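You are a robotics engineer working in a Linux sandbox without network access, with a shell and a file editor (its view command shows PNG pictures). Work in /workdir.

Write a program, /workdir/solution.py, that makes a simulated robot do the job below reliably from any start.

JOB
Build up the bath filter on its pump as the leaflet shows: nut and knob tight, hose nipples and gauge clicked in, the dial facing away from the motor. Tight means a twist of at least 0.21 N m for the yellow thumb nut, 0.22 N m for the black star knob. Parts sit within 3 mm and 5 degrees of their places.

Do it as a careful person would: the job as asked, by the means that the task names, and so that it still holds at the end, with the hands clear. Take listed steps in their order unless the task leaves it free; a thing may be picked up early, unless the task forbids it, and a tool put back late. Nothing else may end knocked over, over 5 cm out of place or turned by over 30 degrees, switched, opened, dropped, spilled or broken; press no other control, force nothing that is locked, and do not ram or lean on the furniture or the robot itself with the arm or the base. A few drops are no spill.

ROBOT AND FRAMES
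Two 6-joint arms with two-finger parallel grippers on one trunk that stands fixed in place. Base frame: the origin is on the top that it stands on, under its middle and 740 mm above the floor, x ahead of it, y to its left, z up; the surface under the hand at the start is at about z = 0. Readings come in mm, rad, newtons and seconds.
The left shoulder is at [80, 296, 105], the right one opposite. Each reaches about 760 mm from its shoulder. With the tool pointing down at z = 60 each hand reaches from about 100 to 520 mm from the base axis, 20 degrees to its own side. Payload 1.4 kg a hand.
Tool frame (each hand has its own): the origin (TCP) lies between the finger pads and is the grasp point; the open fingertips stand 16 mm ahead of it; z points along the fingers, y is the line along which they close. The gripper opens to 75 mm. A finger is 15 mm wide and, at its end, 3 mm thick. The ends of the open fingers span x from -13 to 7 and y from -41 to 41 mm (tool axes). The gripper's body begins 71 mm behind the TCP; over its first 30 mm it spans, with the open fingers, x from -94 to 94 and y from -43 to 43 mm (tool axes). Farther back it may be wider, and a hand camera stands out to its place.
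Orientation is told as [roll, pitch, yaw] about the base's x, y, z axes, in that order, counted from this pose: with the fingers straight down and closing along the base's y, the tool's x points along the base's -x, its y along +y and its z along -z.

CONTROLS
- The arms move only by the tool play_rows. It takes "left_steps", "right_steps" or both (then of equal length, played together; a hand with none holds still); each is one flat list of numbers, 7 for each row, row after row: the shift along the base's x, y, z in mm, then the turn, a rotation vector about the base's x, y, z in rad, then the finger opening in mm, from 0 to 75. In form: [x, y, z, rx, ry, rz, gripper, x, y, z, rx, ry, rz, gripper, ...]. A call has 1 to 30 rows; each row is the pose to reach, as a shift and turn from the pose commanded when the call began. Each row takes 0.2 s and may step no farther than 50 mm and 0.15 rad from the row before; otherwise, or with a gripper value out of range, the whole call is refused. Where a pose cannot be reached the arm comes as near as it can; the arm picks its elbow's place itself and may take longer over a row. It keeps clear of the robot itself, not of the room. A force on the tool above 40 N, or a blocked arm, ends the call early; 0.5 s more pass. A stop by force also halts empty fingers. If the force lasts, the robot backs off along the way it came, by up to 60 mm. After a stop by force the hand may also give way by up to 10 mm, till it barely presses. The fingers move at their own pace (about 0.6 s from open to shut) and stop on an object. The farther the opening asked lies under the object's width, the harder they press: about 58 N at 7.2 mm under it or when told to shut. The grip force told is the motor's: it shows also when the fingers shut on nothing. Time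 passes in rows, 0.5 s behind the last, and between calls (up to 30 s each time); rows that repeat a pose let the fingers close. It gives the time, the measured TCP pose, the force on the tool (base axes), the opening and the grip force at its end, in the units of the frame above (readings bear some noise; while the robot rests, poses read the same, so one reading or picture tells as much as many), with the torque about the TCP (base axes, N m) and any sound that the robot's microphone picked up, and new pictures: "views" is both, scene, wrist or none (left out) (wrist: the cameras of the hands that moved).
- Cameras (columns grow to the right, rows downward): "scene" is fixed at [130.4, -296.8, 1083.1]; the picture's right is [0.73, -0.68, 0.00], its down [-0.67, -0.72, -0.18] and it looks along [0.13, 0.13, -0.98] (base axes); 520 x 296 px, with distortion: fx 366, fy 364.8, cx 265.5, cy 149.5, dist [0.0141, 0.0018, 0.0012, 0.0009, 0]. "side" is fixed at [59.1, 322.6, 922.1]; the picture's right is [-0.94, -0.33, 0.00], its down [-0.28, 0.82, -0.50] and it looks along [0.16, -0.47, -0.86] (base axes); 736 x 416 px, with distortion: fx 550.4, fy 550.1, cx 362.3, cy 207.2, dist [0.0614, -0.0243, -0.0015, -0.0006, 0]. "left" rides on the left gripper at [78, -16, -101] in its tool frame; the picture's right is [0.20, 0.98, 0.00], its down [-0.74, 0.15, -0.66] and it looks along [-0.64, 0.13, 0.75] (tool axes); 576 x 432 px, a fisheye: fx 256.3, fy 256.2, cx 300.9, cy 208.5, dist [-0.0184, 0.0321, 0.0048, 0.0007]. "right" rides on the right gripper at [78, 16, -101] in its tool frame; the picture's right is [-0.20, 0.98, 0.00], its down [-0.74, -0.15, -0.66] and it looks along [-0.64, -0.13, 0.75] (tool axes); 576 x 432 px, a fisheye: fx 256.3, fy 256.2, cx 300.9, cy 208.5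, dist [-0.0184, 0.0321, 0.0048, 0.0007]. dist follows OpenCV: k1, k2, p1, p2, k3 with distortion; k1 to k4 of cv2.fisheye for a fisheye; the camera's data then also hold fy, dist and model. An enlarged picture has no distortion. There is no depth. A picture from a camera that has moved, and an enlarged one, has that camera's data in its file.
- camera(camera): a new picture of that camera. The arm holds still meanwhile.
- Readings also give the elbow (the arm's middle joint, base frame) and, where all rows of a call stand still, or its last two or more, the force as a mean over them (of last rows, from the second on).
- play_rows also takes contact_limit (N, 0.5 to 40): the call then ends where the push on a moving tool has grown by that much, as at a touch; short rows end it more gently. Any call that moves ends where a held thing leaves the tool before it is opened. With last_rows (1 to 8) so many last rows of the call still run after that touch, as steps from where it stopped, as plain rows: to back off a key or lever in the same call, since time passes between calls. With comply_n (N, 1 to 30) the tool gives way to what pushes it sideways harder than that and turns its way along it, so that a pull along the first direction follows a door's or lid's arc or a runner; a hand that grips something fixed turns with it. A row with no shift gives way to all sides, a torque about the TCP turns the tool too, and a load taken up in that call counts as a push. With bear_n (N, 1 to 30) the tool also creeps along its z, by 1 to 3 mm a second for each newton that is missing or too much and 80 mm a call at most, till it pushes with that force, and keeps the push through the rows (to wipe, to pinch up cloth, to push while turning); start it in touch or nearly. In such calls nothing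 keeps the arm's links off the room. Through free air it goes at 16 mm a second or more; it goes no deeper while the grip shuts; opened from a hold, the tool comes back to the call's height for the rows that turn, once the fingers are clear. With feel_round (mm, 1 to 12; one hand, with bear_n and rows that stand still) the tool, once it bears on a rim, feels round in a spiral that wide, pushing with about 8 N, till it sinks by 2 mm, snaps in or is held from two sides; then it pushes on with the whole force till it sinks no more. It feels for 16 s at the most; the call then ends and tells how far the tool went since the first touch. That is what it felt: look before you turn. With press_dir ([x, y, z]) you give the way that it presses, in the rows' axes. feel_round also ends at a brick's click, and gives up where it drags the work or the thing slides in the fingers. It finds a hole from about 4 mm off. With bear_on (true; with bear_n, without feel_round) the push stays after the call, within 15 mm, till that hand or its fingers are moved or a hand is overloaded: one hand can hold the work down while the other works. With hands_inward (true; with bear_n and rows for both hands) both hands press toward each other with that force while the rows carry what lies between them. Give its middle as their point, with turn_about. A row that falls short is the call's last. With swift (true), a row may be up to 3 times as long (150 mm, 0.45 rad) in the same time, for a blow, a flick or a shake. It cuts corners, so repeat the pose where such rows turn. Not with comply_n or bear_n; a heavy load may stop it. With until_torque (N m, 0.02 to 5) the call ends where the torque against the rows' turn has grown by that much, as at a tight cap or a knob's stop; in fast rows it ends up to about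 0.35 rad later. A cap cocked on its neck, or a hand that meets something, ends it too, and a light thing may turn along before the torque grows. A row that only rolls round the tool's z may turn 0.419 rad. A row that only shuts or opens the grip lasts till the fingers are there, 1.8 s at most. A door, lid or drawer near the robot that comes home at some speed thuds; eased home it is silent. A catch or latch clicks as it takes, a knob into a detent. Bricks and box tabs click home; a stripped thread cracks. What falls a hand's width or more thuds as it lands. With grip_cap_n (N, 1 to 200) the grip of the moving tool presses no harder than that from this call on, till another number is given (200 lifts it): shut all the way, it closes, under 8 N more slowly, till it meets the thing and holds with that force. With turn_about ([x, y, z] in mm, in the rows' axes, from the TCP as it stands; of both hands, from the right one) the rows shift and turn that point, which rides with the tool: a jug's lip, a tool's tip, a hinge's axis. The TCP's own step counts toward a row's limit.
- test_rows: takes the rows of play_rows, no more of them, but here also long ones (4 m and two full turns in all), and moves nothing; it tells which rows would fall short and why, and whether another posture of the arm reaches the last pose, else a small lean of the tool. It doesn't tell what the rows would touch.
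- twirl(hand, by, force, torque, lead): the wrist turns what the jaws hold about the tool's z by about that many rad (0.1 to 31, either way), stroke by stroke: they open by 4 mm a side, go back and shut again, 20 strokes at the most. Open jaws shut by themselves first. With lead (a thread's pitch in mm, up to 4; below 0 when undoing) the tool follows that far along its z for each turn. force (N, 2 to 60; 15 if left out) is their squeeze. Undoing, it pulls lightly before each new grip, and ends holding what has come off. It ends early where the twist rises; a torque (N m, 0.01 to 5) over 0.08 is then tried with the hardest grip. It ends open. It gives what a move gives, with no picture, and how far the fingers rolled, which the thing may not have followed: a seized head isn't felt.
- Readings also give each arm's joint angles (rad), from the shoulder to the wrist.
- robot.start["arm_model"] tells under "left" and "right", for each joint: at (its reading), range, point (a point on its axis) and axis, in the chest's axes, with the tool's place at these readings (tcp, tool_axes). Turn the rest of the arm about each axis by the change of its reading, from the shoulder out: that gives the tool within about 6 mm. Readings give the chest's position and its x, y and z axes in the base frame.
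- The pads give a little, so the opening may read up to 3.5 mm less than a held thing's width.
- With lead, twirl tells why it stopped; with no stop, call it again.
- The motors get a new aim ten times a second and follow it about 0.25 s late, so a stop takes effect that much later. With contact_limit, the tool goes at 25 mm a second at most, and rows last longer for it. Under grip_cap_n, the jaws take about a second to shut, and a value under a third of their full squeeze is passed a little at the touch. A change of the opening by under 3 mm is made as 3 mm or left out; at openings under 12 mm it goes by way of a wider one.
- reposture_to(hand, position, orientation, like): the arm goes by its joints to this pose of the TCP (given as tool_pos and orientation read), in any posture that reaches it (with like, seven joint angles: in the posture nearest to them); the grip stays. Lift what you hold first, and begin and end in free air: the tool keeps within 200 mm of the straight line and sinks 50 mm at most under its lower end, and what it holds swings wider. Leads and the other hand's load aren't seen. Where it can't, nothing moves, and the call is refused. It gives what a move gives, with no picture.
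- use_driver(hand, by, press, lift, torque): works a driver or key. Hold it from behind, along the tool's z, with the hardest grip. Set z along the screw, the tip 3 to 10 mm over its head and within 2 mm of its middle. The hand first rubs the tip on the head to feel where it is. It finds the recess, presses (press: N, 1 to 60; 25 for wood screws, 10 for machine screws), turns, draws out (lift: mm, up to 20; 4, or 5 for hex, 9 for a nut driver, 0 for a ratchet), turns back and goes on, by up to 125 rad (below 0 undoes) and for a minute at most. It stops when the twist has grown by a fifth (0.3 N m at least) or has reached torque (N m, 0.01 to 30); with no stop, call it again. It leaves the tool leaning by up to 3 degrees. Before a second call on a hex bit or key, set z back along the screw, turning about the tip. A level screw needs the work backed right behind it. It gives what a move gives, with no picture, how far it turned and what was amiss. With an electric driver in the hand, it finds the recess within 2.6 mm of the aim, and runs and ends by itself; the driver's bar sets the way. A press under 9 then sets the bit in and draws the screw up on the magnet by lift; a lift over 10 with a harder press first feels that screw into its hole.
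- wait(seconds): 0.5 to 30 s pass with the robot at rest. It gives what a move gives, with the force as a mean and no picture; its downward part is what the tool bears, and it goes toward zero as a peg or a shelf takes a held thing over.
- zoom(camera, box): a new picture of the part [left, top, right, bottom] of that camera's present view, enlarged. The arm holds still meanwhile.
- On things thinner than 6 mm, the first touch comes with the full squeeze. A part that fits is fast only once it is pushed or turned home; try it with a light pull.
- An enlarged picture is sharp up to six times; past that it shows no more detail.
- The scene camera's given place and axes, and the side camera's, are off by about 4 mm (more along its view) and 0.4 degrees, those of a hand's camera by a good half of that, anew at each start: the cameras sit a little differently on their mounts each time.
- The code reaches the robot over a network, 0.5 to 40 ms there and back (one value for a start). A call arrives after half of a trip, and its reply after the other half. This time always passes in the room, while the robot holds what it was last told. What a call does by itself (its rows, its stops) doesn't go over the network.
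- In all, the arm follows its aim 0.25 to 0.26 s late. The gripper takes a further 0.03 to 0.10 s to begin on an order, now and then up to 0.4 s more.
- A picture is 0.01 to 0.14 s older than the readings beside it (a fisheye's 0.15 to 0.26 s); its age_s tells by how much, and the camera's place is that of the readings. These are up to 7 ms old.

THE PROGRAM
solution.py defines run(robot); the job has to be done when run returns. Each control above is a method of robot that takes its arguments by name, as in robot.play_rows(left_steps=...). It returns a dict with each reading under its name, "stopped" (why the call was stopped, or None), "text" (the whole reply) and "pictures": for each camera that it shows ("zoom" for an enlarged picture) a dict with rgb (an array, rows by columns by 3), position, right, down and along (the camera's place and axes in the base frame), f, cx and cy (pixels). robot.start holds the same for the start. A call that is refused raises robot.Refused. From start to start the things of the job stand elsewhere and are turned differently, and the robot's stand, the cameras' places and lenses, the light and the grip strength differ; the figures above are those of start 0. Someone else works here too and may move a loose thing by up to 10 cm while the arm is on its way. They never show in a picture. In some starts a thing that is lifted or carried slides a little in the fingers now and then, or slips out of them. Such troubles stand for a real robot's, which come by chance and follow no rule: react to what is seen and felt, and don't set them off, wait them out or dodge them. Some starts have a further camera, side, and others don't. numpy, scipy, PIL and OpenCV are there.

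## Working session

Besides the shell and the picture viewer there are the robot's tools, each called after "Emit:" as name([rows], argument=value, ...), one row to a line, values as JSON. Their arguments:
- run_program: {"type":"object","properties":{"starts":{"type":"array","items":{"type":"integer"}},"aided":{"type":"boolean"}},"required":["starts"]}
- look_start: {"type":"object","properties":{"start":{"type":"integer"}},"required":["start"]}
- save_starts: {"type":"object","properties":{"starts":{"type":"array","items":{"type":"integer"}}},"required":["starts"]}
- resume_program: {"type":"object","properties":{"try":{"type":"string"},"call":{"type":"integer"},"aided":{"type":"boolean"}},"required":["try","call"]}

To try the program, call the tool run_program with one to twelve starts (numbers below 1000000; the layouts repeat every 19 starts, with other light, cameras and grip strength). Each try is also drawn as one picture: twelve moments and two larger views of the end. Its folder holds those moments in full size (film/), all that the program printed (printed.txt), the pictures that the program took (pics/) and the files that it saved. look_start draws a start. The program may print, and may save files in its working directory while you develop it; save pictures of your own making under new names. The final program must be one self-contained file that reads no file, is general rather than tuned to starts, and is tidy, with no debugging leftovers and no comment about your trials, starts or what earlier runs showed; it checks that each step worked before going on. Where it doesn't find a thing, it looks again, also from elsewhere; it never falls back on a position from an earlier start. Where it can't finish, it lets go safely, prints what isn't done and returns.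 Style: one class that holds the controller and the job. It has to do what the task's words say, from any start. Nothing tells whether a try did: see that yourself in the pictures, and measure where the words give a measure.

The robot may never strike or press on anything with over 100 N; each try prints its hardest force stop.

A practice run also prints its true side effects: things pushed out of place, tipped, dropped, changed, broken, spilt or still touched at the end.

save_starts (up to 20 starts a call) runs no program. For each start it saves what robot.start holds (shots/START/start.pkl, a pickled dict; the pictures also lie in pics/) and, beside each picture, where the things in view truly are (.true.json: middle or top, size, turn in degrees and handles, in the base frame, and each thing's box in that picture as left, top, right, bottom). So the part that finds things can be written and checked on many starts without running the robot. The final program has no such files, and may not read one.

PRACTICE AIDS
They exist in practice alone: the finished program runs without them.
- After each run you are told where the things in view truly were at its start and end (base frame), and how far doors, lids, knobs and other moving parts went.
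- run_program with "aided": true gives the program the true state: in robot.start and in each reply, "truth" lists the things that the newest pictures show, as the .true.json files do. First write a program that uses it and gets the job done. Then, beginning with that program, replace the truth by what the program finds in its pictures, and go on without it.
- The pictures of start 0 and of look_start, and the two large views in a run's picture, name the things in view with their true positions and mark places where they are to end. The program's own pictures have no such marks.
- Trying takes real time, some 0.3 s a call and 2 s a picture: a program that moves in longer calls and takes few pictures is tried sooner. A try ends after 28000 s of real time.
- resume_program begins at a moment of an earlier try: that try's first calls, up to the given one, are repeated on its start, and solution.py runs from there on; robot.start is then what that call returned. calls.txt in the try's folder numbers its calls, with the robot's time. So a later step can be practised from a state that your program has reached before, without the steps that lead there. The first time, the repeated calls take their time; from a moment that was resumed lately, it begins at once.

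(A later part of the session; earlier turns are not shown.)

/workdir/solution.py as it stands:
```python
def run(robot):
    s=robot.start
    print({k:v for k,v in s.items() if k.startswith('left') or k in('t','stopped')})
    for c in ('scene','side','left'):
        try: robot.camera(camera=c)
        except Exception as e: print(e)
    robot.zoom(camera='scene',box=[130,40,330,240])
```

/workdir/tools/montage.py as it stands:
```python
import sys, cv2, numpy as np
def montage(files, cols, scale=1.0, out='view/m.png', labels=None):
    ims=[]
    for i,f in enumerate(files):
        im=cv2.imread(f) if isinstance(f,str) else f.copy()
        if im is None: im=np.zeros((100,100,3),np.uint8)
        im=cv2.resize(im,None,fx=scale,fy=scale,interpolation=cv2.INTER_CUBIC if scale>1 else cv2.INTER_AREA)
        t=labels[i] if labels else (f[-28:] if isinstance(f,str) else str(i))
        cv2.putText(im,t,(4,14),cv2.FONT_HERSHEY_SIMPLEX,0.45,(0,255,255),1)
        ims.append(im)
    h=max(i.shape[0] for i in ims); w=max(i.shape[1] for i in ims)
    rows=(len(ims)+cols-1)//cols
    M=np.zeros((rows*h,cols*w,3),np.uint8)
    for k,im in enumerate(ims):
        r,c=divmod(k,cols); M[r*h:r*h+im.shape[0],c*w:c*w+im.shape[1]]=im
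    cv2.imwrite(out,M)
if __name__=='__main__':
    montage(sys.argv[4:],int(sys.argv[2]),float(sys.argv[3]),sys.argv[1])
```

Emit:
resume_program(try="033_start92", call=263)

```text
start 92: the program ran to its end; ended at 316 s after 4 calls; force stops 1, the hardest at 55 N; side effects: bf bowl is still touched; picture: runs/035_start92/film.png
truly, at the start (base frame, mm): blue filter grid middle [215.0, 567.0, 4.0], turned 163.0 degrees; white filter disc middle [355.0, 393.0, 4.0], turned -85.0 degrees; blue filter grid middle [323.0, 470.0, 4.0], turned -26.0 degrees; black carbon disc middle [218.0, 278.0, 4.0], turned -144.0 degrees; blue filter grid middle [348.0, 223.0, 4.0], turned 118.0 degrees; steel press plate middle [-33.0, 350.0, 4.0], turned -148.0 degrees; clear filter sleeve middle [105.0, 161.0, 40.0], turned 81.0 degrees; grey filter lid middle [252.0, -85.0, 7.0], turned -58.0 degrees; yellow thumb nut middle [22.0, 166.0, 7.0], turned 103.0 degrees; black star knob middle [78.0, -41.0, 15.0], turned -14.0 degrees; red hose nipple middle [146.0, 49.0, 9.0], turned -88.0 degrees; blue hose nipple middle [322.0, 26.0, 9.0], turned -17.0 degrees; pressure gauge middle [359.0, -157.0, 10.0], turned -109.0 degrees; filter leaflet middle [513.0, 187.0, 133.0], turned -88.0 degrees; green lens middle [278.0, -363.0, 23.0], turned -90.0 degrees; green lens middle [278.0, -447.0, 23.0], turned -90.0 degrees
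truly, at the end (base frame, mm): blue filter grid middle [233.0, 151.0, 60.0], turned 80.0 degrees; white filter disc middle [233.0, 149.0, 68.0], turned -129.0 degrees; blue filter grid middle [233.0, 149.0, 76.0], turned -79.0 degrees; black carbon disc middle [233.0, 150.0, 84.0], turned -156.0 degrees; blue filter grid middle [233.0, 151.0, 92.0], turned 158.0 degrees; steel press plate middle [233.0, 149.0, 100.0], turned -149.0 degrees; clear filter sleeve middle [51.0, 90.0, 40.0], turned 81.0 degrees; grey filter lid middle [252.0, -85.0, 7.0], turned -58.0 degrees; yellow thumb nut middle [22.0, 166.0, 7.0], turned 103.0 degrees; black star knob middle [78.0, -41.0, 15.0], turned -14.0 degrees; red hose nipple middle [146.0, 49.0, 9.0], turned -88.0 degrees; blue hose nipple middle [322.0, 26.0, 9.0], turned -17.0 degrees; pressure gauge middle [359.0, -157.0, 10.0], turned -109.0 degrees; green lens middle [278.0, -363.0, 23.0], turned -90.0 degrees; spectacle frame middle [197.0, -405.0, 24.0], turned -90.0 degrees; fittings holder middle [228.0, -205.0, 12.0], turned -90.0 degrees
{'stopped': 'stopped in row 23 (left hand): the force on the tool passed its limit at 55 N (the readings are from after the stop); the commanded pose is now the measured one', 't': 316.4, 'left_tool_pos': [52.0, 132.9, 94.7], 'left_orientation': [0.174, -0.271, -2.571], 'left_force': [-1.6, 2.2, 6.1], 'left_wrist_torque': [-0.2, -0.17, 0.07], 'left_grip_width': 43.1, 'left_finger_force': 0.0, 'left_joint angles': [1.728, -0.609, 0.0, 2.368, 1.07, 1.491, -0.806], 'left_elbow': [79.8, 428.9, 322.1], "left joints allow a turn about the tool's z of": [1.222, -0.698]}
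```

```bash
cd /workdir; cat dev/p8_handle.py
```

```text
    # Handling the parts

    def refute(self, part):
        self.refuted.append(part)
        self.parts = [other for other in self.parts if other is not part]

    def confirm(self, hand, part, doubt):
        if not self.see_loose(hand, part, doubt):
            self.refute(part)
            raise RuntimeError(f"the {part.kind} is not where it was")
        part.score = 1.0

    def overlook(self, hand, part, yaw, opening):
        """Goes where the hand's camera looks steeply down on a part, if there is such a place."""
        options = [(turn, lean) for turn in wrapped(TURNS[::3]) for lean in (5, 20, 35, 45)]
        tools = [pose(middle(part), tool_axes(yaw + turn, lean * DEG)) @ pose((-25 - 0.8 * lean, 0, -80))
                 for turn, lean in options]
        solids = self.solids(hand, part)
        extra = 15 * self.unseen(hand, tools, part.kind, part.pose, solids) + np.abs(options) @ (1.5, 0.12)
        cost, best = self.easiest(hand, [[tool] for tool in tools], self.probes(hand, OPEN), solids, extra)
        return cost < TIGHT and self.try_travel(hand, tools[best], opening)

    def pick(self, plan):
        """Takes a part from the bench. False where a closer look calls for another plan."""
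        hand, part, way = plan.hand, plan.part, plan.way

        def target(rise):
            return holding(levelled(part), way.grip, plan.turn, rise)

        def suits():
            probes, solids = self.probes(hand, way.gape), self.solids(hand, part)
            cost = self.easiest(hand, [[target(0), target(high)]], probes, solids)[0]
            return cost < np.inf and not (part.shiny and self.steps[0].matt)

        high, doubt = hover(part.kind), 6
        self.use(hand)
        hidden = self.unseen(hand, [target(high)], part.kind, part.pose, self.solids(hand, part))[0]
        if (hidden > 0.2 or part.kind in FITTINGS) and self.overlook(hand, part, tool_yaw(target(0)), way.gape):
            self.confirm(hand, part, doubt)
            doubt = 1
        if not (suits() and self.try_travel(hand, target(high), way.gape, [target(0)])):
            return False
        for doubt, rise in ((doubt, high - 21), (1, 0)):
            self.confirm(hand, part, doubt)
            if not suits() or abs(wrapped(tool_yaw(target(0)) - tool_yaw(self.tool(hand)))) > 1:
                return False
            if not self.passes(hand, [target(0)]):
                self.shun(hand, target(0))
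                return False
            if self.settle(hand, target(rise), pace=15) or size(step_between(self.tool(hand), target(rise))) > 6:
                self.shun(hand, target(0))
                raise RuntimeError(f"the hand does not get down to the {part.kind}")
        self.grip(hand, 0, grip_cap_n=SQUEEZE[part.kind])
        part.grip, part.width, part.gape = invert(self.tool(hand)) @ part.pose, way.width, way.gape
        part.grip[1, 3] -= carry(part.grip, UP * way.at)[1]
        part.way, part.taken, self.load[hand] = way, part.grip, part
        self.check_hold(hand)
        self.play(hand, [shifted(self.tool(hand), 25 * UP)], pace=15)
        self.check_hold(hand)
        return True

    def check_hold(self, hand):
        if not self.holds(hand):
            raise RuntimeError(f"the {self.load[hand].kind} is not held")

    def let_go(self, hand, rise):
        part = self.load[hand]
        part.pose = self.tool(hand) @ part.grip
        self.grip(hand, part.gape)
        self.load[hand] = None
        self.play(hand, [shifted(self.tool(hand), UP * rise)], pace=20, still=2)

    def put_down(self, hand, spot):
        part = self.load[hand]
        cost, turn = self.plan_pick(hand, part.kind, spot, part, self.solids(hand))
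        if cost == np.inf:
            raise RuntimeError(f"the {part.kind} cannot be laid down as it is held")
        self.travel(hand, holding(spot, part.grip, turn, 25), then=[holding(spot, part.grip, turn)])
        self.check_hold(hand)
        self.settle(hand, holding(spot, part.grip, turn, 0.8), 2.0, 2, pace=10)
        self.let_go(hand, hover(part.kind))
        part.pose = spot

    def drag(self, part):
        """Slides a part some way along the bench toward a better place. False where that can't be done."""
        plan = self.plan_drag(part) if part.kind in DRAG_AT else None
        if plan is None:
            return False
        hand, anchor = plan.hand, UP * ANCHOR.get(part.kind, 0)
        planned = carry(part.pose, anchor)
        self.use(hand)
        self.fold(hand)
        self.grip(hand, 0, grip_cap_n=25)
        if self.try_travel(hand, shifted(plan.run[0], 15 * UP), then=plan.run):
            for tool, doubt in zip(plan.run, (6, 1)):
                self.confirm(hand, part, doubt)
                moved = carry(part.pose, anchor) - planned
                self.settle(hand, shifted(tool, moved + UP), 2, 2, pace=10)
            if plan.rakes:
                self.play(hand, [shifted(plan.run[-2], moved)], pace=5)
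            else:
                self.play(hand, [self.tool(hand)] * 8 + [shifted(self.tool(hand), plan.shift)], pace=5,
                          bear_n=3, press_dir=[0, 0, -1])
            self.play(hand, [shifted(self.tool(hand), 35 * UP)], pace=15)
            self.fold(hand)
            before, part.pose, part.score = middle(part), shifted(part.pose, plan.shift), SURE
            self.note(self.overview())
            if any(np.linalg.norm(middle(other) - before) < 12 for other in self.loose()):
                self.shun(hand, plan.run[1])
        return True

    def fetch(self, step):
        """Gets a step's part into the hand that can fit it, and gives that hand."""
        for _ in range(10):
            parts = self.locate(step)
            plan = self.plan(step, parts)
            if (plan is None or plan.cost > 2 * TIGHT) and self.drag(parts[0]):
                continue
            if plan is None:
                break
            if self.pick(plan):
                if plan.spot is None:
                    return plan.hand
                self.put_down(plan.hand, plan.spot)
        raise RuntimeError(f"the {step.name} cannot be taken up")

    def aim(self, hand, step):
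        """Brings the held part just over the rod or its port. Gives its seat as seen from there, and its turn."""
        part = self.load[hand]
        cost, turn = self.plan_fit(hand, step, part, self.solids(hand))
        if cost == np.inf:
            raise RuntimeError(f"the {step.name} cannot be fitted as it is held")
        self.travel(hand, holding(self.pump @ pose(step.seat), part.grip, turn, entry(step) + 14))
        for tolerance in (0.0, 1.4, 1.8, 2.2, 2.6, 3.0):
            self.check_hold(hand)
            seat, seen = self.see_seat(hand, step), self.see_load(hand)
            target = holding(seat, part.grip, turn, entry(step))
            miss = step_between(self.tool(hand) @ part.grip, target @ part.grip)
            if seen and np.linalg.norm(miss * (1, 1, 0.3, 25, 25, 0)) < tolerance:
                return seat, turn
            self.settle(hand, target, tries=2)
        raise RuntimeError(f"the {step.name} cannot be lined up")

    def lower(self, hand, step, seat, turn):
        """Lowers the held part over the rod, as far as it goes or the hand can follow. False where it catches."""
        part, solids = self.load[hand], self.solids(hand)
        probes = self.probes(hand, part.gape)
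        targets = (holding(seat, part.grip, turn, rise) for rise in np.arange(LOOSE[step.kind], entry(step), 2))
        target = next((each for each in targets if self.easiest(hand, [[each]], probes, solids)[0] < np.inf), None)
        if target is None:
            return False
        stopped = self.play(hand, [target], pace=6, still=2, contact_limit=20)
        self.check_hold(hand)
        return not stopped and self.tool(hand)[2, 3] < target[2, 3] + 3.5

    def insert(self, hand, step, seat, turn):
        """Lowers the held fitting's plug into its port till it touches. False where it stands on the rim."""
        grip, lag = self.load[hand].grip, np.zeros(6)
        for count, rise in enumerate(LOOSE[step.kind] - np.array([0, 1, 4.5, 8, 11.5])):
            target = holding(seat, grip, turn, rise)
            stopped = self.play(hand, [target], pace=3, still=2)
            miss = step_between(self.tool(hand), target)
            lag += miss
            if stopped or self.clicked or lag[2] < (-2.5 if count else -7):
                break
        if not stopped:
            self.play(hand, [nudged(self.tool(hand), -0.7 * lag)], pace=6)
        self.check_hold(hand)
        return rise - miss[2] < LOOSE[step.kind] + 3.5

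    def set_in(self, step):
        """Fetches a step's part and lets it go on the rod or in its port."""
        hand = self.fetch(step)
        part, self.clicked = self.load[hand], False
        for offset in ((0, 0), (0, 0), (1.3, 0), (-1.3, 0), (0, 1.3), (0, -1.3)):
            seat, turn = self.aim(hand, step)
            if (self.insert if step.kind in FITTINGS else self.lower)(hand, step, seat @ pose((*offset, 0)), turn):
                break
            self.play(hand, [holding(seat, part.grip, turn, entry(step) + 6)], pace=10)
        else:
            raise RuntimeError(f"the {step.name} does not go onto its place")
        top = entry(step) + 8 - (self.tool(hand) @ part.grip)[2, 3] + seat[2, 3]
        self.let_go(hand, max(top, 25))
        part.fitted = True
        expected = (0, -8) if step.kind == "disc" and step.seat[2] > 60 else (STANDING.get(step.kind, 0),)
        rise = self.see_standing(hand, part, self.see_seat(hand, step), expected)
        if rise is None or rise < -4 or rise > LOOSE[step.kind] + 4:
            self.refute(part)
            raise RuntimeError(f"the {step.name} is not in its place")
        return part

    # Screwing and pushing home

    @staticmethod
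    def over(seat, plan, turn, rise):
        """The tool's pose on a standing part, some way into the planned turn."""
        return pinch(seat[:3, 3], seat[2, 3] + plan.tips + rise, plan.yaw + turn, plan.lean)

    def sweep(self, seat, plan, start, end, **options):
        """Swings the tool about the part's axis from one (turn, rise) to another."""
        count = int(abs(end[0] - start[0]) / 0.135) + 2
        return self.play(plan.hand, [self.over(seat, plan, *each) for each in np.linspace(start, end, count)[1:]],
                         **options)

    def straddle(self, step, part, plan):
        """Brings the open fingers round a standing part. Gives its seat as seen from there and its height over it."""
        hand, seat = plan.hand, self.pump @ pose(step.seat)
        rise, facing = part.pose[2, 3] - seat[2, 3], bearing(part.pose[:3, 0])
        self.use(hand)
        self.travel(hand, self.over(seat, plan, 0, rise + 24), plan.width + 10)
        seat = self.see_seat(hand, step)
        rise = self.see_standing(hand, part, seat, (rise,))
        if rise is None:
            raise RuntimeError(f"the {step.name} is not seen in its place")
        if step.kind == "gauge":
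            plan.yaw += wrapped(bearing(part.pose[:3, 0]) - facing)
        if self.settle(hand, self.over(seat, plan, 0, rise), pace=10):
            raise RuntimeError(f"the hand met something on its way down to the {step.name}")
        return seat, rise

    def screw(self, step, part):
        """Screws a nut or knob down, stroke by stroke, till it stops at its seat, and then tightens it."""
        plan = self.plan_turn(step, part, -140 * DEG)
        hand, width, stops = plan.hand, plan.width, 0
        seat, rise = self.straddle(step, part, plan)
        for stroke in range(1, int(60 / max(abs(plan.turn), 0.5))):
            self.grip(hand, 0, grip_cap_n=32)
            if abs(self.width(hand) - width) > 5:
                raise RuntimeError(f"the {step.name} is not between the fingers")
            sunk = max(rise + PITCH[step.kind] * plan.turn / (2 * np.pi), 0)
            options = {"until_torque": 0.45, "spin": 0.035} if stops else {"until_torque": 0.3}
            stopped = self.sweep(seat, plan, (0, rise - 0.5), (plan.turn, sunk - 0.5), still=2, **options)
            turned = wrapped(tool_yaw(self.tool(hand)) - plan.yaw - plan.turn / 2) + plan.turn / 2
            stops, rise = (stops + 1, rise) if stopped else (0, sunk)
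            self.grip(hand, width + 10)
            self.sweep(seat, plan, (turned, rise), (0, rise), still=2)
            if stopped or stroke % 5 == 0:
                seat = self.see_seat(hand, step)
                seen = self.see_standing(hand, part, seat, (rise,))
                rise = rise if seen is None else max(seen, 0)
            if stops >= 2 and rise < 1.6:
                self.play(hand, [shifted(self.tool(hand), 25 * UP)], pace=15)
                return
            if stops >= 4:
                break
            if size(step_between(self.tool(hand), self.over(seat, plan, 0, rise))) > 2.5:
                self.settle(hand, self.over(seat, plan, 0, rise), tries=1)
        raise RuntimeError(f"the {step.name} does not screw down")

    def askew(self, step, part):
        """The turn that a fitting still needs: the gauge's dial has to face away from the motor."""
        return wrapped(bearing(-self.pump[:3, 0]) - bearing(part.pose[:3, 0])) if step.kind == "gauge" else 0.0

    def push_home(self, step, part):
        """Takes a fitting anew from above, turns it where it has to face a way, and pushes till it clicks."""
        for _ in range(7):
            if self.clicked and abs(self.askew(step, part)) < 3.5 * DEG:
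                return
            plan = self.plan_turn(step, part, self.askew(step, part))
            hand, last = plan.hand, plan.last
            seat, rise = self.straddle(step, part, plan)
            turn = self.askew(step, part) if last else plan.turn
            self.grip(hand, 0, grip_cap_n=55)
            if turn:
                self.sweep(seat, plan, (0, rise), (turn, rise), spin=0.09)
                self.settle(hand, self.over(seat, plan, turn, rise), 1.5, 2)
                part.pose = swung(part.pose, seat[:3, 3], UP * turn)
            for force in (24, 30) if last else ():
                if not self.clicked:
                    self.play(hand, [self.tool(hand)], still=12, bear_n=force, press_dir=[0, 0, -1])
            self.grip(hand, plan.width + 10)
            self.play(hand, [shifted(self.tool(hand), 26 * UP)], pace=15, still=2)
            if self.see_standing(hand, part, self.see_seat(hand, step), (0 if last else rise,)) is None:
                raise RuntimeError(f"the {step.name} is not seen in its place")
        raise RuntimeError(f"the {step.name} does not click in")
```

```bash
cd /workdir; ls runs/035_start92 runs/035_start92/pics; python3 tools/montage.py /tmp/m.png 2 1.0 runs/035_start92/pics/*_side.png runs/035_start92/pics/*_left.png runs/035_start92/pics/*_zoom.png 2>&1 | tail -2
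```

```text
runs/035_start92:
calls.txt
film
film.png
pics
printed.txt
solution.py

runs/035_start92/pics:
298_scene.json
298_scene.png
299_side.json
299_side.png
300_left.json
300_left.png
301_zoom.json
301_zoom.png
```

View /tmp/m.png

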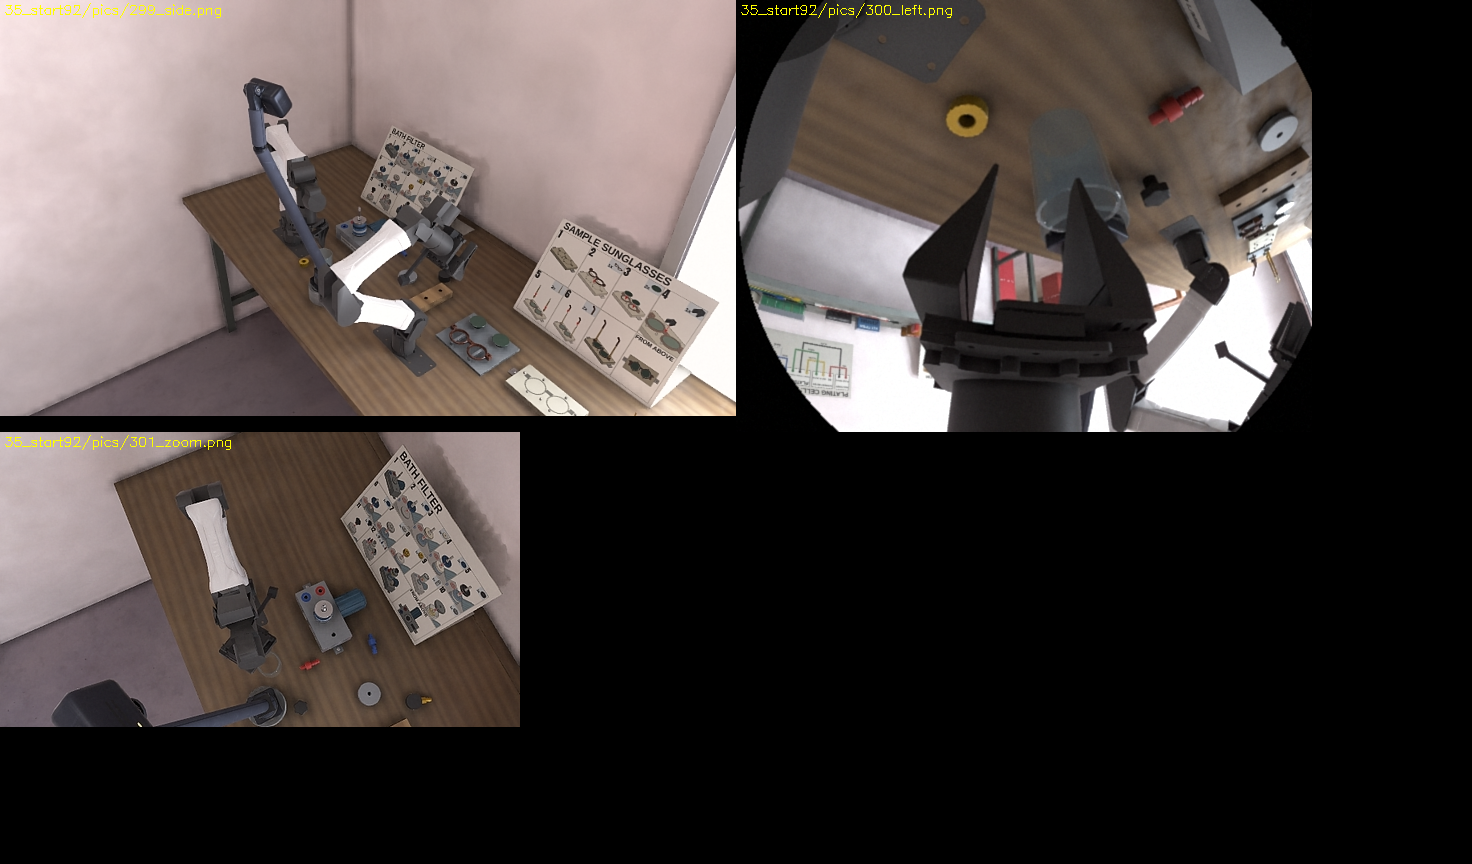

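Emit:
resume_program(try="033_start92", call=262)

```text
start 92: the program ran to its end; ended at 311 s after 4 calls; force stops 0; side effects: none; picture: runs/036_start92/film.png
truly, at the start (base frame, mm): blue filter grid middle [215.0, 567.0, 4.0], turned 163.0 degrees; white filter disc middle [355.0, 393.0, 4.0], turned -85.0 degrees; blue filter grid middle [323.0, 470.0, 4.0], turned -26.0 degrees; black carbon disc middle [218.0, 278.0, 4.0], turned -144.0 degrees; blue filter grid middle [348.0, 223.0, 4.0], turned 118.0 degrees; steel press plate middle [-33.0, 350.0, 4.0], turned -148.0 degrees; clear filter sleeve middle [105.0, 161.0, 40.0], turned 81.0 degrees; grey filter lid middle [252.0, -85.0, 7.0], turned -58.0 degrees; yellow thumb nut middle [22.0, 166.0, 7.0], turned 103.0 degrees; black star knob middle [78.0, -41.0, 15.0], turned -14.0 degrees; red hose nipple middle [146.0, 49.0, 9.0], turned -88.0 degrees; blue hose nipple middle [322.0, 26.0, 9.0], turned -17.0 degrees; pressure gauge middle [359.0, -157.0, 10.0], turned -109.0 degrees; filter leaflet middle [513.0, 187.0, 133.0], turned -88.0 degrees; green lens middle [278.0, -363.0, 23.0], turned -90.0 degrees; green lens middle [278.0, -447.0, 23.0], turned -90.0 degrees
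truly, at the end (base frame, mm): blue filter grid middle [233.0, 151.0, 60.0], turned 80.0 degrees; white filter disc middle [233.0, 149.0, 68.0], turned -129.0 degrees; blue filter grid middle [233.0, 149.0, 76.0], turned -79.0 degrees; black carbon disc middle [233.0, 150.0, 84.0], turned -156.0 degrees; blue filter grid middle [233.0, 151.0, 92.0], turned 158.0 degrees; steel press plate middle [233.0, 149.0, 100.0], turned -149.0 degrees; clear filter sleeve middle [105.0, 161.0, 40.0], turned 81.0 degrees; grey filter lid middle [252.0, -85.0, 7.0], turned -58.0 degrees; yellow thumb nut middle [22.0, 166.0, 7.0], turned 103.0 degrees; black star knob middle [78.0, -41.0, 15.0], turned -14.0 degrees; red hose nipple middle [146.0, 49.0, 9.0], turned -88.0 degrees; blue hose nipple middle [322.0, 26.0, 9.0], turned -17.0 degrees; pressure gauge middle [359.0, -157.0, 10.0], turned -109.0 degrees; green lens middle [278.0, -363.0, 23.0], turned -90.0 degrees; spectacle frame middle [197.0, -405.0, 24.0], turned -90.0 degrees; fittings holder middle [228.0, -205.0, 12.0], turned -90.0 degrees
{'stopped': None, 't': 311.1, 'left_tool_pos': [231.2, 147.5, 186.8], 'left_orientation': [-0.009, -0.454, -0.688], 'left_force': [0.1, 0.3, -0.9], 'left_wrist_torque': [-0.04, -0.04, -0.02], 'left_grip_width': 58.3, 'left_finger_force': 0.0, 'left_joint angles': [0.728, -0.382, 0.0, 1.904, 1.166, 1.58, 0.035], 'left_elbow': [0.8, 351.9, 350.1]}
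```

```bash
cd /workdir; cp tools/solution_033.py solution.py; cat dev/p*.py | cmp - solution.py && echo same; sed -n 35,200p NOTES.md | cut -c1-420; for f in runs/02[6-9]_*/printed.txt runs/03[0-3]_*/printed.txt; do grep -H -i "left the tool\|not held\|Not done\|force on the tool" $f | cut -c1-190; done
```

```text
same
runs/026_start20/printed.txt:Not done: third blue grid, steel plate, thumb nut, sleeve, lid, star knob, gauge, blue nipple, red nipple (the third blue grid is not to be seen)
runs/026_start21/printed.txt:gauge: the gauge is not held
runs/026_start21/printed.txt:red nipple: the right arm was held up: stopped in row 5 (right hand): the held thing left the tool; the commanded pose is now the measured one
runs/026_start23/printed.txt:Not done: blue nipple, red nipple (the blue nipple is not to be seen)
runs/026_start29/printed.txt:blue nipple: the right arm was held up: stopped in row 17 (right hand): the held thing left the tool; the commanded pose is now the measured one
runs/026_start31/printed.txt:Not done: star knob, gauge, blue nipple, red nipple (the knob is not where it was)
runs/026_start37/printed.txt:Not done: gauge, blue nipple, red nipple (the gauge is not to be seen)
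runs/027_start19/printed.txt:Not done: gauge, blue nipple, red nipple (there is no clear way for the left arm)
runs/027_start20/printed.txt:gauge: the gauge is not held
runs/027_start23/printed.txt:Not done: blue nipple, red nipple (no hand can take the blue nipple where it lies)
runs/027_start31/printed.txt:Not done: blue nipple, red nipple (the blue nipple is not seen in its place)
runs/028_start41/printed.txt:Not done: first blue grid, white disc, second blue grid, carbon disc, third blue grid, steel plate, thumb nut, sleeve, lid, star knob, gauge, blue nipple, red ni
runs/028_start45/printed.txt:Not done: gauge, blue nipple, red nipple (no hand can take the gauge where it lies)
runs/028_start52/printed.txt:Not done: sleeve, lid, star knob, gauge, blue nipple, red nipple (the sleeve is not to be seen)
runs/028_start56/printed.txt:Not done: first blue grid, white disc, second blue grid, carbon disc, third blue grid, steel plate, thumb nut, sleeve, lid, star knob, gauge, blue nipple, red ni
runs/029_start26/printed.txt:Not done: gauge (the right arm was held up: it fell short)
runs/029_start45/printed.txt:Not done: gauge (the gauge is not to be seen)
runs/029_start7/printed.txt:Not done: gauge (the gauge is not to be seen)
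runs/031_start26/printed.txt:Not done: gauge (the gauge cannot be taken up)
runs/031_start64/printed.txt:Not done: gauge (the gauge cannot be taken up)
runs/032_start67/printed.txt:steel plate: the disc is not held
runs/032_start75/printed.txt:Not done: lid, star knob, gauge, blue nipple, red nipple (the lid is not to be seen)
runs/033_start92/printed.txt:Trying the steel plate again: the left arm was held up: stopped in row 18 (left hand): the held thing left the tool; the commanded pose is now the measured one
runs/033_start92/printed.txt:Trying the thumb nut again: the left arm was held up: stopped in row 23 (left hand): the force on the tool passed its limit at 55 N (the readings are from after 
```

```bash
cd /workdir; cat dev/p4_kinds.py dev/p4b_find.py
```

```text
# By kind of part. Height is counted as it lies on the bench, and so is where the fingertips hold it.

FITTINGS = ("nipple", "gauge")
MIDDLE = {"disc": 4, "nut": 7, "sleeve": 40, "lid": 7, "knob": 20, "nipple": 27, "gauge": 33.4}
SIZE = {"disc": 26, "nut": 19, "sleeve": 52, "lid": 33, "knob": 25, "nipple": 29, "gauge": 38}
HEIGHT = {"disc": 8, "nut": 14, "sleeve": 80, "lid": 14, "knob": 29, "nipple": 19, "gauge": 20}
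HOLD = {"disc": 1.2, "nut": 3, "sleeve": 45, "lid": 5.5, "knob": 14, "nipple": 1.8, "gauge": 2.5}
HIGH_HOLD = {"disc": 2.5, "nut": 7, "sleeve": 62, "lid": 7, "knob": 20}
BREADTH = {"disc": 46, "nut": 31, "sleeve": 59, "lid": 59, "knob": 34}
SQUEEZE = {"disc": 25, "nut": 25, "sleeve": 20, "lid": 25, "knob": 25, "nipple": 40, "gauge": 40}
# The share of its edges that a sound fit finds in a picture; with less than FAIR times that, a thing isn't there
SUPPORT = {"disc": 0.75, "nut": 0.68, "sleeve": 0.5, "lid": 0.8, "knob": 0.7, "nipple": 0.6, "gauge": 0.64,
           "pump": 0.88}
FAIR = 0.7
PITCH = {"nut": 1.55, "knob": 1.25}
# How far over its seat a part is let go, and how far over it some stand before they are screwed or pushed home
LOOSE = {"disc": 1.5, "nut": 9.7, "sleeve": 0.5, "lid": 1.5, "knob": 7.6, "nipple": 6, "gauge": 6}
STANDING = {"nut": 8.2, "knob": 6.1, "nipple": 1.5, "gauge": 1.5}
OPEN = 75.0
TURNS = np.arange(0, 360, 10) * DEG
FINE_TURNS = np.arange(0, 360, 4) * DEG
SPOTS = np.array([(x, y, 0) for x in range(-140, 760, 30) for y in range(-750, 751, 30)], float)


def resting(kind, x, y, yaw=0.0):
    """The pose of a part on the bench. A fitting lies with its plug toward the heading `yaw`."""
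    if kind in FITTINGS:
        lying = pose(axes=rotation(UP * np.pi) @ rotation([0, np.pi / 2, 0])) @ pose(-UP * MIDDLE[kind])
        return flat_pose(x, y, HEIGHT[kind] / 2, yaw) @ lying
    return flat_pose(x, y, 0, yaw)


def middle(part):
    return carry(part.pose, UP * MIDDLE[part.kind])


def apart(part, other):
    return np.linalg.norm((middle(part) - middle(other))[:2])


def overlap(part, other):
    return apart(part, other) < 0.42 * (SIZE[part.kind] + SIZE[other.kind])


def landmarks(kind):
    """A few points of a part that a camera should see."""
    return np.outer((20, 30, 42, 54), UP) if kind in FITTINGS else ring(UP * HEIGHT[kind], BREADTH[kind] / 2, 4)[:, :3]


def levelled(part):
    """The pose of a part on the bench without the tilt that a fit leaves, and a round one unturned."""
    frame = resting(part.kind, 0, 0, bearing(-part.pose[:3, 2]) if part.kind in FITTINGS else 0)
    return shifted(frame, middle(part) - carry(frame, UP * MIDDLE[part.kind]))


def holding(frame, grip, turn, rise=0.0):
    """The tool's pose that holds a part over a place, turned about the vertical."""
    return shifted(swung(frame @ invert(grip), frame[:3, 3], UP * turn), UP * rise)


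def entry(step):
    """How far over its seat a part is just clear of the rod or of its port."""
    return (DECK + 6.5 if step.kind in FITTINGS else ROD_TOP + 4) - step.seat[2]


def hover(kind):
    """How far over its grasp the hand stops to look at a part."""
    return HEIGHT[kind] - HOLD[kind] + 25


def pinch(point, tips, yaw, lean):
    """The tool's pose that grips across a vertical line through the point, with the fingertips at a height."""
    axes = tool_axes(yaw, lean)
    lowest = max(7 * np.sin(lean), -4.8 * np.sin(lean)) + 16 * np.cos(lean)
    return pose(np.r_[(point - axes @ (1 + 4 * lean, 0, 16))[:2], tips + lowest], axes)


def touching(point, axes):
    """The tool's pose with the lowest corner of its shut fingers at a point."""
    corners = np.vstack([finger_corners(side, 0) for side in (-1, 1)]) @ axes.T
    return pose(point - corners[corners[:, 2].argmin()], axes)


def grasp(kind, lean, width, at=0.0, turn=0, tilt=0, tips=None, spare=12):
    """A way to hold a part that rests on the bench: `grip` is the part's pose in the tool's frame.

    The fingers close on the part's axis `at` that far from its foot. Angles are in degrees.
    """
    frame, gape = resting(kind, 0, 0), min(width + spare, OPEN)
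    point, roll = carry(frame, UP * at), heading(turn * DEG) * tilt * DEG
    tool = swung(pinch(point, tips or HOLD[kind], turn * DEG, lean * DEG), point, roll)
    lowest = min(carry(tool, finger_corners(side, gape))[:, 2].min() for side in (-1, 1))
    tool = shifted(tool, rotation(roll) @ UP * max(1.2 - lowest, 0) / np.cos(tilt * DEG))
    return SimpleNamespace(grip=invert(tool) @ frame, at=at, width=width, gape=gape, lean=lean)


# Grasps in which a part can be fitted, plain ones to carry it across the bench, and some for tight or far places

FITTING_LEANS = {"disc": (15, 23, 31), "nut": (15, 23, 31), "sleeve": (30, 38), "lid": (18, 26, 34),
                 "knob": (20, 28, 36)}
TO_FIT = {kind: [grasp(kind, lean, BREADTH[kind]) for lean in leans] for kind, leans in FITTING_LEANS.items()}
TO_FIT["nipple"] = [grasp("nipple", lean, 11, 41) for lean in (32, 40)]
TO_FIT["gauge"] = [grasp("gauge", lean, 40, DIAL) for lean in (30, 38)]

PLAIN_LEANS = (-15, 0, 15, 30, 38, 45)
TO_CARRY = {kind: [grasp(kind, lean, width) for lean in PLAIN_LEANS] for kind, width in BREADTH.items()}
TO_CARRY["nipple"] = [grasp("nipple", lean, 19, 22.4, turn) for lean in PLAIN_LEANS for turn in (0, 180)]
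TO_CARRY["gauge"] = [grasp("gauge", lean, 40, DIAL, turn) for lean in PLAIN_LEANS
                     for turn in (0, -22, 22, 180, 158, 202)]

ALL_LEANS = (-30, -20, -10, 0, 10, 20, 30, 38, 45)
TO_FREE = {kind: [grasp(kind, lean, width, tips=HIGH_HOLD[kind], spare=7)
                  for lean in ALL_LEANS + (51, 57) * (kind in ("sleeve", "knob"))]
           for kind, width in BREADTH.items()}
TO_FREE["nipple"] = [grasp("nipple", lean, width, at, turn, tilt, spare=8)
                     for width, at, turn, low, high in ((19, 22.4, 0, -30, 45), (19, 22.4, 180, -30, 45),
                                                        (11, 44, 0, 10, 45), (11, 44, 180, -30, 20),
                                                        (10, 6, 0, -30, 10), (10, 6, 180, 30, 45))
                     for lean in ALL_LEANS if low <= lean <= high
                     for tilt in ((0, -12, 12) if width > 15 else (0, -15, 15, -28, 28))]
TO_FREE["gauge"] = [grasp("gauge", lean, 40, DIAL, side * turn, 0, tips, 8) for lean in ALL_LEANS + (49, 53)
                    for turn, tips in ((9, 11), (27, 11), (42, 11), (53, 13), (62, 13), (131, 13), (150, 11), (170, 11))
                    for side in (-1, 1) if lean > 30 or turn not in (53, 62)]
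TO_FREE["gauge"] += [grasp("gauge", lean, 10, 9, turn, tilt, spare=9)
                     for turn, low, high in ((0, -30, 30), (180, 10, 45))
                     for lean in ALL_LEANS if low <= lean <= high for tilt in (0, -20, 20)]
for fitting, length in (("nipple", 54), ("gauge", DIAL + 20)):
    TO_FREE[fitting] += [grasp(fitting, lean, length, length / 2, turn + more, 0, 6, 9)
                         for lean in (-20, 0, 20, 38, 45, 49) for turn in (90, 270) for more in (0, -10, 10)]

# To drag a flat part that no hand can take: how far ahead of its middle it is pressed or how far behind it raked,
# and the tool's axes for each. Only the pads drag by friction; rolled, the hand can lean farther out.

DRAG_AT = {"disc": (14, 31), "nut": (10, 24), "lid": (18, 38), "gauge": (3, 29)}
PRESSING = np.array([tool_axes(turn * DEG, lean * DEG) for turn in (0, -20, 20, -45, 45, -90, 90)
                     for lean in (-15, 0, 15, 30)])
RAKING = np.array([tool_axes(turn * DEG, lean * DEG) @ rotation(UP * roll * DEG)
                   for turn in (0, -10, 10, -20, 20, -32, 32, -45, 45)
                   for lean in (55, 60, 65) for roll in (-90, -60, -45, 45, 60, 90)])

# To screw, turn or push a part that stands in its place: its width there, the fingertips' height, the lean,
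# and the tool's yaws from the way the part faces where not any will do. A gauge is taken by its faces or its rim.

TO_TURN = {"nut": [(31, 3, lean, None) for lean in (15, 23, 31)],
           "knob": [(34, 14, lean, None) for lean in (15, 22, 30)],
           "nipple": [(11, 40, lean, None) for lean in (10, 0, 20, 30)],
           "gauge": [(width, tips, lean, yaws) for width, tips, yaws in ((20, 53, (90, 270)), (40, 43, (0, 180)))
                     for lean in (10, 0, -10, 20, 30)]}


def leaflet_step(name, kind, tint, *seat, matt=False):
    return SimpleNamespace(name=name, kind=kind, tint=tint, seat=np.array(seat, float), matt=matt)


# The leaflet's steps, each with the place of the part's foot in the pump's frame

STEPS = [leaflet_step("first blue grid", "disc", "blue", 0, 0, 56),
         leaflet_step("white disc", "disc", "light", 0, 0, 64, matt=True),
         leaflet_step("second blue grid", "disc", "blue", 0, 0, 72),
         leaflet_step("carbon disc", "disc", "dark", 0, 0, 80),
         leaflet_step("third blue grid", "disc", "blue", 0, 0, 88),
         leaflet_step("steel plate", "disc", "light", 0, 0, 96),
         leaflet_step("thumb nut", "nut", "yellow", 0, 0, 104),
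         leaflet_step("sleeve", "sleeve", "clear", 0, 0, DECK),
         leaflet_step("lid", "lid", "light", 0, 0, 124),
         leaflet_step("star knob", "knob", "dark", 0, 0, 138),
         leaflet_step("gauge", "gauge", "dark", *PORTS["gauge"], DECK - PLUG_LENGTH),
         leaflet_step("blue nipple", "nipple", "blue", *PORTS["blue nipple"], DECK - PLUG_LENGTH),
         leaflet_step("red nipple", "nipple", "red", *PORTS["red nipple"], DECK - PLUG_LENGTH)]


# Finding things in a view straight down

def colour_maps(view):
    """How well each pixel has each of the parts' colours, judged against the bench's own colour."""
    near = project(view.lens, view.camera, [(x, y, 0) for x in range(60, 480, 12) for y in range(-480, 400, 12)])
    near = near[within(view.hidden, near) & (sample(view.hidden, near) == 0)]
    seen = sample(view.tones, near) if len(near) > 100 else view.tones[view.hidden == 0]
    view.bench = np.median(seen[seen[:, 1] >= np.percentile(seen[:, 1], 40)], 0)
    light, warm, green = np.moveaxis(view.tones - view.bench, -1, 0).astype(np.float32)

    def over(value, soft):
        return np.clip(0.5 + value / soft, 0, 1)

    grey = over(-warm - 0.12, 0.12) * over(warm + 0.62, 0.15)
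    return {"red": over(-green - 0.17, 0.15), "yellow": over(green - 0.1, 0.1), "blue": over(-warm - 0.68, 0.3),
            "light": grey * over(light + 0.12, 0.2), "dark": grey * over(0.1 - light, 0.2), "clear": 1 + 0 * light}


def edge_maps(view):
    """The doubled direction of the edge at each pixel, as two maps that fade where there is none."""
    dy, dx = np.gradient(view.tones, axis=(0, 1))
    xx, xy, yy = (dx * dx).sum(2), (dx * dy).sum(2), (dy * dy).sum(2)
    weight = (view.hidden == 0) / (xx + yy + 0.02 ** 2)
    return np.float32((xx - yy) * weight), np.float32(2 * xy * weight)


def gathered(view, image, points, weights):
    """At each pixel, the weighted mean of an image over points that are laid round it."""
    eye = view.camera[:3, 3]
    offsets = points[:, :2] * (1, -1) * view.lens["f"] / (eye[2] - points[:, 2:3])
    half = int(np.abs(offsets).max()) + 3
    kernel = np.zeros((2 * half + 1,) * 2, np.float32)
    np.add.at(kernel, tuple(np.round(offsets[:, ::-1] + half).astype(int).T), weights / len(points))
    return cv2.filter2D(np.float32(image), -1, kernel, borderType=cv2.BORDER_CONSTANT)


def edge_score(view, maps, edges):
    doubled = -2 * np.arctan2(edges[:, 4], edges[:, 3]) + np.pi
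    return gathered(view, maps[0], edges, np.cos(doubled)) + gathered(view, maps[1], edges, np.sin(doubled))


def find_pump(view):
    """The pump's pose from its two rings and its deck's edges, or None."""
    colours = colour_maps(view)
    decal = np.vstack([ring(UP * DECK, radius, 24) for radius in (8, 11, 2.5, 16)])
    scores = (gathered(view, colours[name], decal, np.repeat([2, 2, -1, -3], 24)) for name in ("red", "blue"))
    reds, blues = ([unproject(view, pixel, DECK) for pixel in peaks(score, 0.35, 8)] for score in scores)
    guesses = [flat_pose(*(red + blue)[:2] / 2, 0, bearing(red - blue)) @ pose((0, -60, 0))
               for red in reds for blue in blues if abs(np.linalg.norm(red - blue) - 42) < 6]
    fits = [fit(view, lambda eye: DECK_EDGES, guess, np.diag([4, 4, 0.1, 1e-3, 1e-3, 0.07]) ** 2, reach=7)
            for guess in guesses]
    best = max(fits, key=lambda each: each.support, default=None)
    return flat_pose(*best.pose[:2, 3], 0, bearing(best.pose[:3, 0])) if best and best.support > 0.45 else None


def find_leaflet(view, pump, hidden):
    """How well and in which pose the leaflet's sheet fits behind the pump: by its lower edge, then by its sides."""
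    paper = np.clip((view.tones[..., 0] - view.bench[0] - 0.25) / 0.15, -1, 1) * (hidden == 0)
    edge = np.array([(x, y, 0) for x in (4, -5) for y in range(-206, 207, 4)], float)
    sides = np.array([(0, side * y, z) for y in (204, 217) for side in (-1, 1) for z in range(4, 209, 4)], float)
    signs = np.repeat([1, -1], len(edge) // 2)
    window = np.zeros_like(hidden)
    corners = carry(pump, [(110, -250, 0), (290, -250, 0), (290, 250, 0), (110, 250, 0)])
    cv2.fillConvexPoly(window, project(view.lens, view.camera, corners).astype(np.int32), 1)
    fits = []
    for yaw in bearing(pump[:3, 0]) + np.arange(-20, 20.1, 1.25) * DEG:
        score = gathered(view, paper, carry(flat_pose(0, 0, 0, yaw), edge), signs) * window
        pixel = np.unravel_index(score.argmax(), score.shape)[::-1]
        fits.append((score.max(), flat_pose(*unproject(view, pixel, 0), yaw)))
    frame = max(fits, key=first)[1]
    marks = np.vstack([edge, sides @ rotation([0, LEAFLET_LEAN, 0]).T])
    weights = np.r_[signs, signs] / len(marks)
    frames = [frame @ pose((0, y, 0)) for y in range(-250, 251, 3)]
    return max(((sample(paper, project(view.lens, view.camera, carry(each, marks))) @ weights, each)
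                for each in frames), key=first)


def lying_pose(view, colour, kind, place):
    """How well and in which pose a fitting's outline (a gauge's stem) fits the colour round a place."""
    along = np.arange(2, 53, 2.5)
    wall = np.interp(along, (15, 16, 29, 30), (5, 9.5, 9.5, 5.4))
    rows = [(0 * along, side * (wall + more), along, weight + 0 * along)
            for side in (-1, 1) for more, weight in ((-2.5, 2), (2.5, -2))]
    marks = np.vstack([np.transpose(row) for row in rows] + [[(0, y, z, -4) for y in (-3, 0, 3) for z in (-3, 57)]])
    span = np.arange(-6, 7.0)
    if kind == "gauge":
        marks, span = np.array([(0, y, z, 1) for y in (-3, 3) for z in range(3, 24, 2)], float), np.zeros(1)
    shifts = np.stack(np.meshgrid(span, span), -1).reshape(-1, 2)
    frames = [resting(kind, *(place + heading(yaw) * (ANCHOR[kind] - MIDDLE[kind]))[:2], yaw)
              for yaw in np.arange(0, 360, 5) * DEG]
    scores = np.array([sample(colour, shifts[:, None] + project(view.lens, view.camera, carry(frame, marks[:, :3])))
                       @ marks[:, 3] / len(marks) for frame in frames])
    turn, shift = np.unravel_index(ndimage.gaussian_filter1d(scores, 1.5, 0, mode="wrap").argmax(), scores.shape)
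    return scores[turn, shift], shifted(frames[turn], np.r_[shifts[shift] * (1, -1), 0] * PLAN_STEP)


def sleeve_pose(view, pixel):
    """How well and where the sleeve fits a ring that is either its top or its foot."""
    spread = np.diag([4, 4, 0.1, 1e-3, 1e-3, 1e-3]) ** 2
    found = max((fit(view, edges_of("sleeve"), resting("sleeve", *unproject(view, pixel, height)[:2]), spread)
                 for height in (0, HEIGHT["sleeve"])), key=lambda each: each.support)
    return found.support, found.pose


def find_parts(view, barred):
    """Things on the bench that look like parts, the likeliest first; none with its middle on a barred pixel."""
    colours, maps, found = colour_maps(view), edge_maps(view), []
    for kind, (rims, radii, tints) in FACES.items():
        top = HEIGHT[kind] * (0.6 if kind == "nipple" else 1)
        face = np.vstack([ring(UP * top, radius, 16)[:, :3] for radius in radii])
        edges = [ring(UP * top, radius, int(4 * radius)) for radius in rims]
        shape = edge_score(view, maps, np.vstack(edges)) if edges else 1.0
        for tint in tints:
            scores = shape * gathered(view, colours[tint], face, 1) * (barred == 0)
            for pixel in peaks(scores + 1e-3 * cv2.blur(scores, (9, 9)), 0.3, 8, 8):
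                place, score = unproject(view, pixel, top) * (1, 1, 0), scores[pixel[1], pixel[0]]
                frame = pose(place)
                if kind in FITTINGS:
                    match, frame = lying_pose(view, colours["yellow" if kind == "gauge" else tint], kind, place)
                    score *= 1.2 * match
                elif kind == "sleeve":
                    match, frame = sleeve_pose(view, pixel)
                    score = (score + match) / 2
                tone = np.median(sample(view.tones, project(view.lens, view.camera, face + place)), 0) - view.bench
                found.append(SimpleNamespace(kind=kind, tint=tint, pose=frame, pixel=pixel, tone=tone, score=score,
                                             fitted=False, shiny=False))
    kept = []
    for each in sorted(found, key=lambda each: -each.score):
        if all(np.linalg.norm(each.pixel - other.pixel) > 16 and apart(each, other) > 20 for other in kept):
            kept.append(each)
    return kept


def mirrors(view, frame):
    """Whether a light disc's side takes on the bench's colour, as steel does; None where the side is hidden."""
    eye = view.camera[:3, 3]
    ways = np.array([heading(bearing(eye - frame[:3, 3]) + turn) for turn in np.linspace(-0.8, 0.8, 15)])
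    warmth = []
    for radius, height in ((23, 4), (16, 8), (29, 0)):
        points = frame[:3, 3] + radius * ways + height * UP
        pixels = project(view.lens, view.camera, points)
        shown = within(view.hidden, pixels) & (sample(view.hidden, pixels) == 0) & ~blocked(view.screens, eye, points)
        if shown.sum() < 6:
            return None
        warmth.append(np.median(sample(view.tones, pixels[shown])[:, 1]))
    side, top, bench = warmth
    return bench - side < 0.43 * (bench - top)


def stem_turned(view, frame):
    """A lying gauge's pose, turned about its round case till its stem covers the most brass."""
    def silhouette(frame, hulls):
        marks = SimpleNamespace(lens=view.lens, camera=view.camera, hidden=np.zeros_like(view.hidden))
        cover(marks, [carry(frame, hull) for hull in hulls], 0)
        return marks.hidden > 0

    *stem, case = hull_points(SHAPES["gauge"])
    dial, free = carry(frame, UP * DIAL), (view.hidden == 0) & ~silhouette(frame, [case])
    brass = np.clip(((view.tones - np.median(view.tones[free], 0)) / (0.5, 0.25, 0.1)).max(2) - 1, -1, 1) * free
    brass *= (np.linalg.norm(dial - view.camera[:3, 3]) / view.lens["f"]) ** 2
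    turn = max(range(-40, 41), key=lambda turn: brass[silhouette(swung(frame, dial, UP * turn * DEG), stem)].sum()
               - 12 * (turn != 0))
    return swung(frame, dial, UP * turn * DEG)


# Seen from above: the radii of a part's round edges, those at which its colour shows, and its colours

FACES = {"disc": ((22.8, 6.8), (11, 18), ("blue", "light", "dark")), "nut": ((15.6, 6.6), (9, 13), ("yellow",)),
         "lid": ((29, 5), (12, 23), ("light",)), "knob": ((17,), (3, 11), ("dark",)),
         "sleeve": ((26.3, 30.3), (10,), ("clear",)), "nipple": ((), (3, 7), ("red", "blue")),
         "gauge": ((20,), (3, 13), ("dark",))}
ANCHOR = {"nipple": 22.4, "gauge": DIAL}
```

```bash
cd /workdir
cmp solution.py tools/solution_033.py
```

```text
(no output)
```

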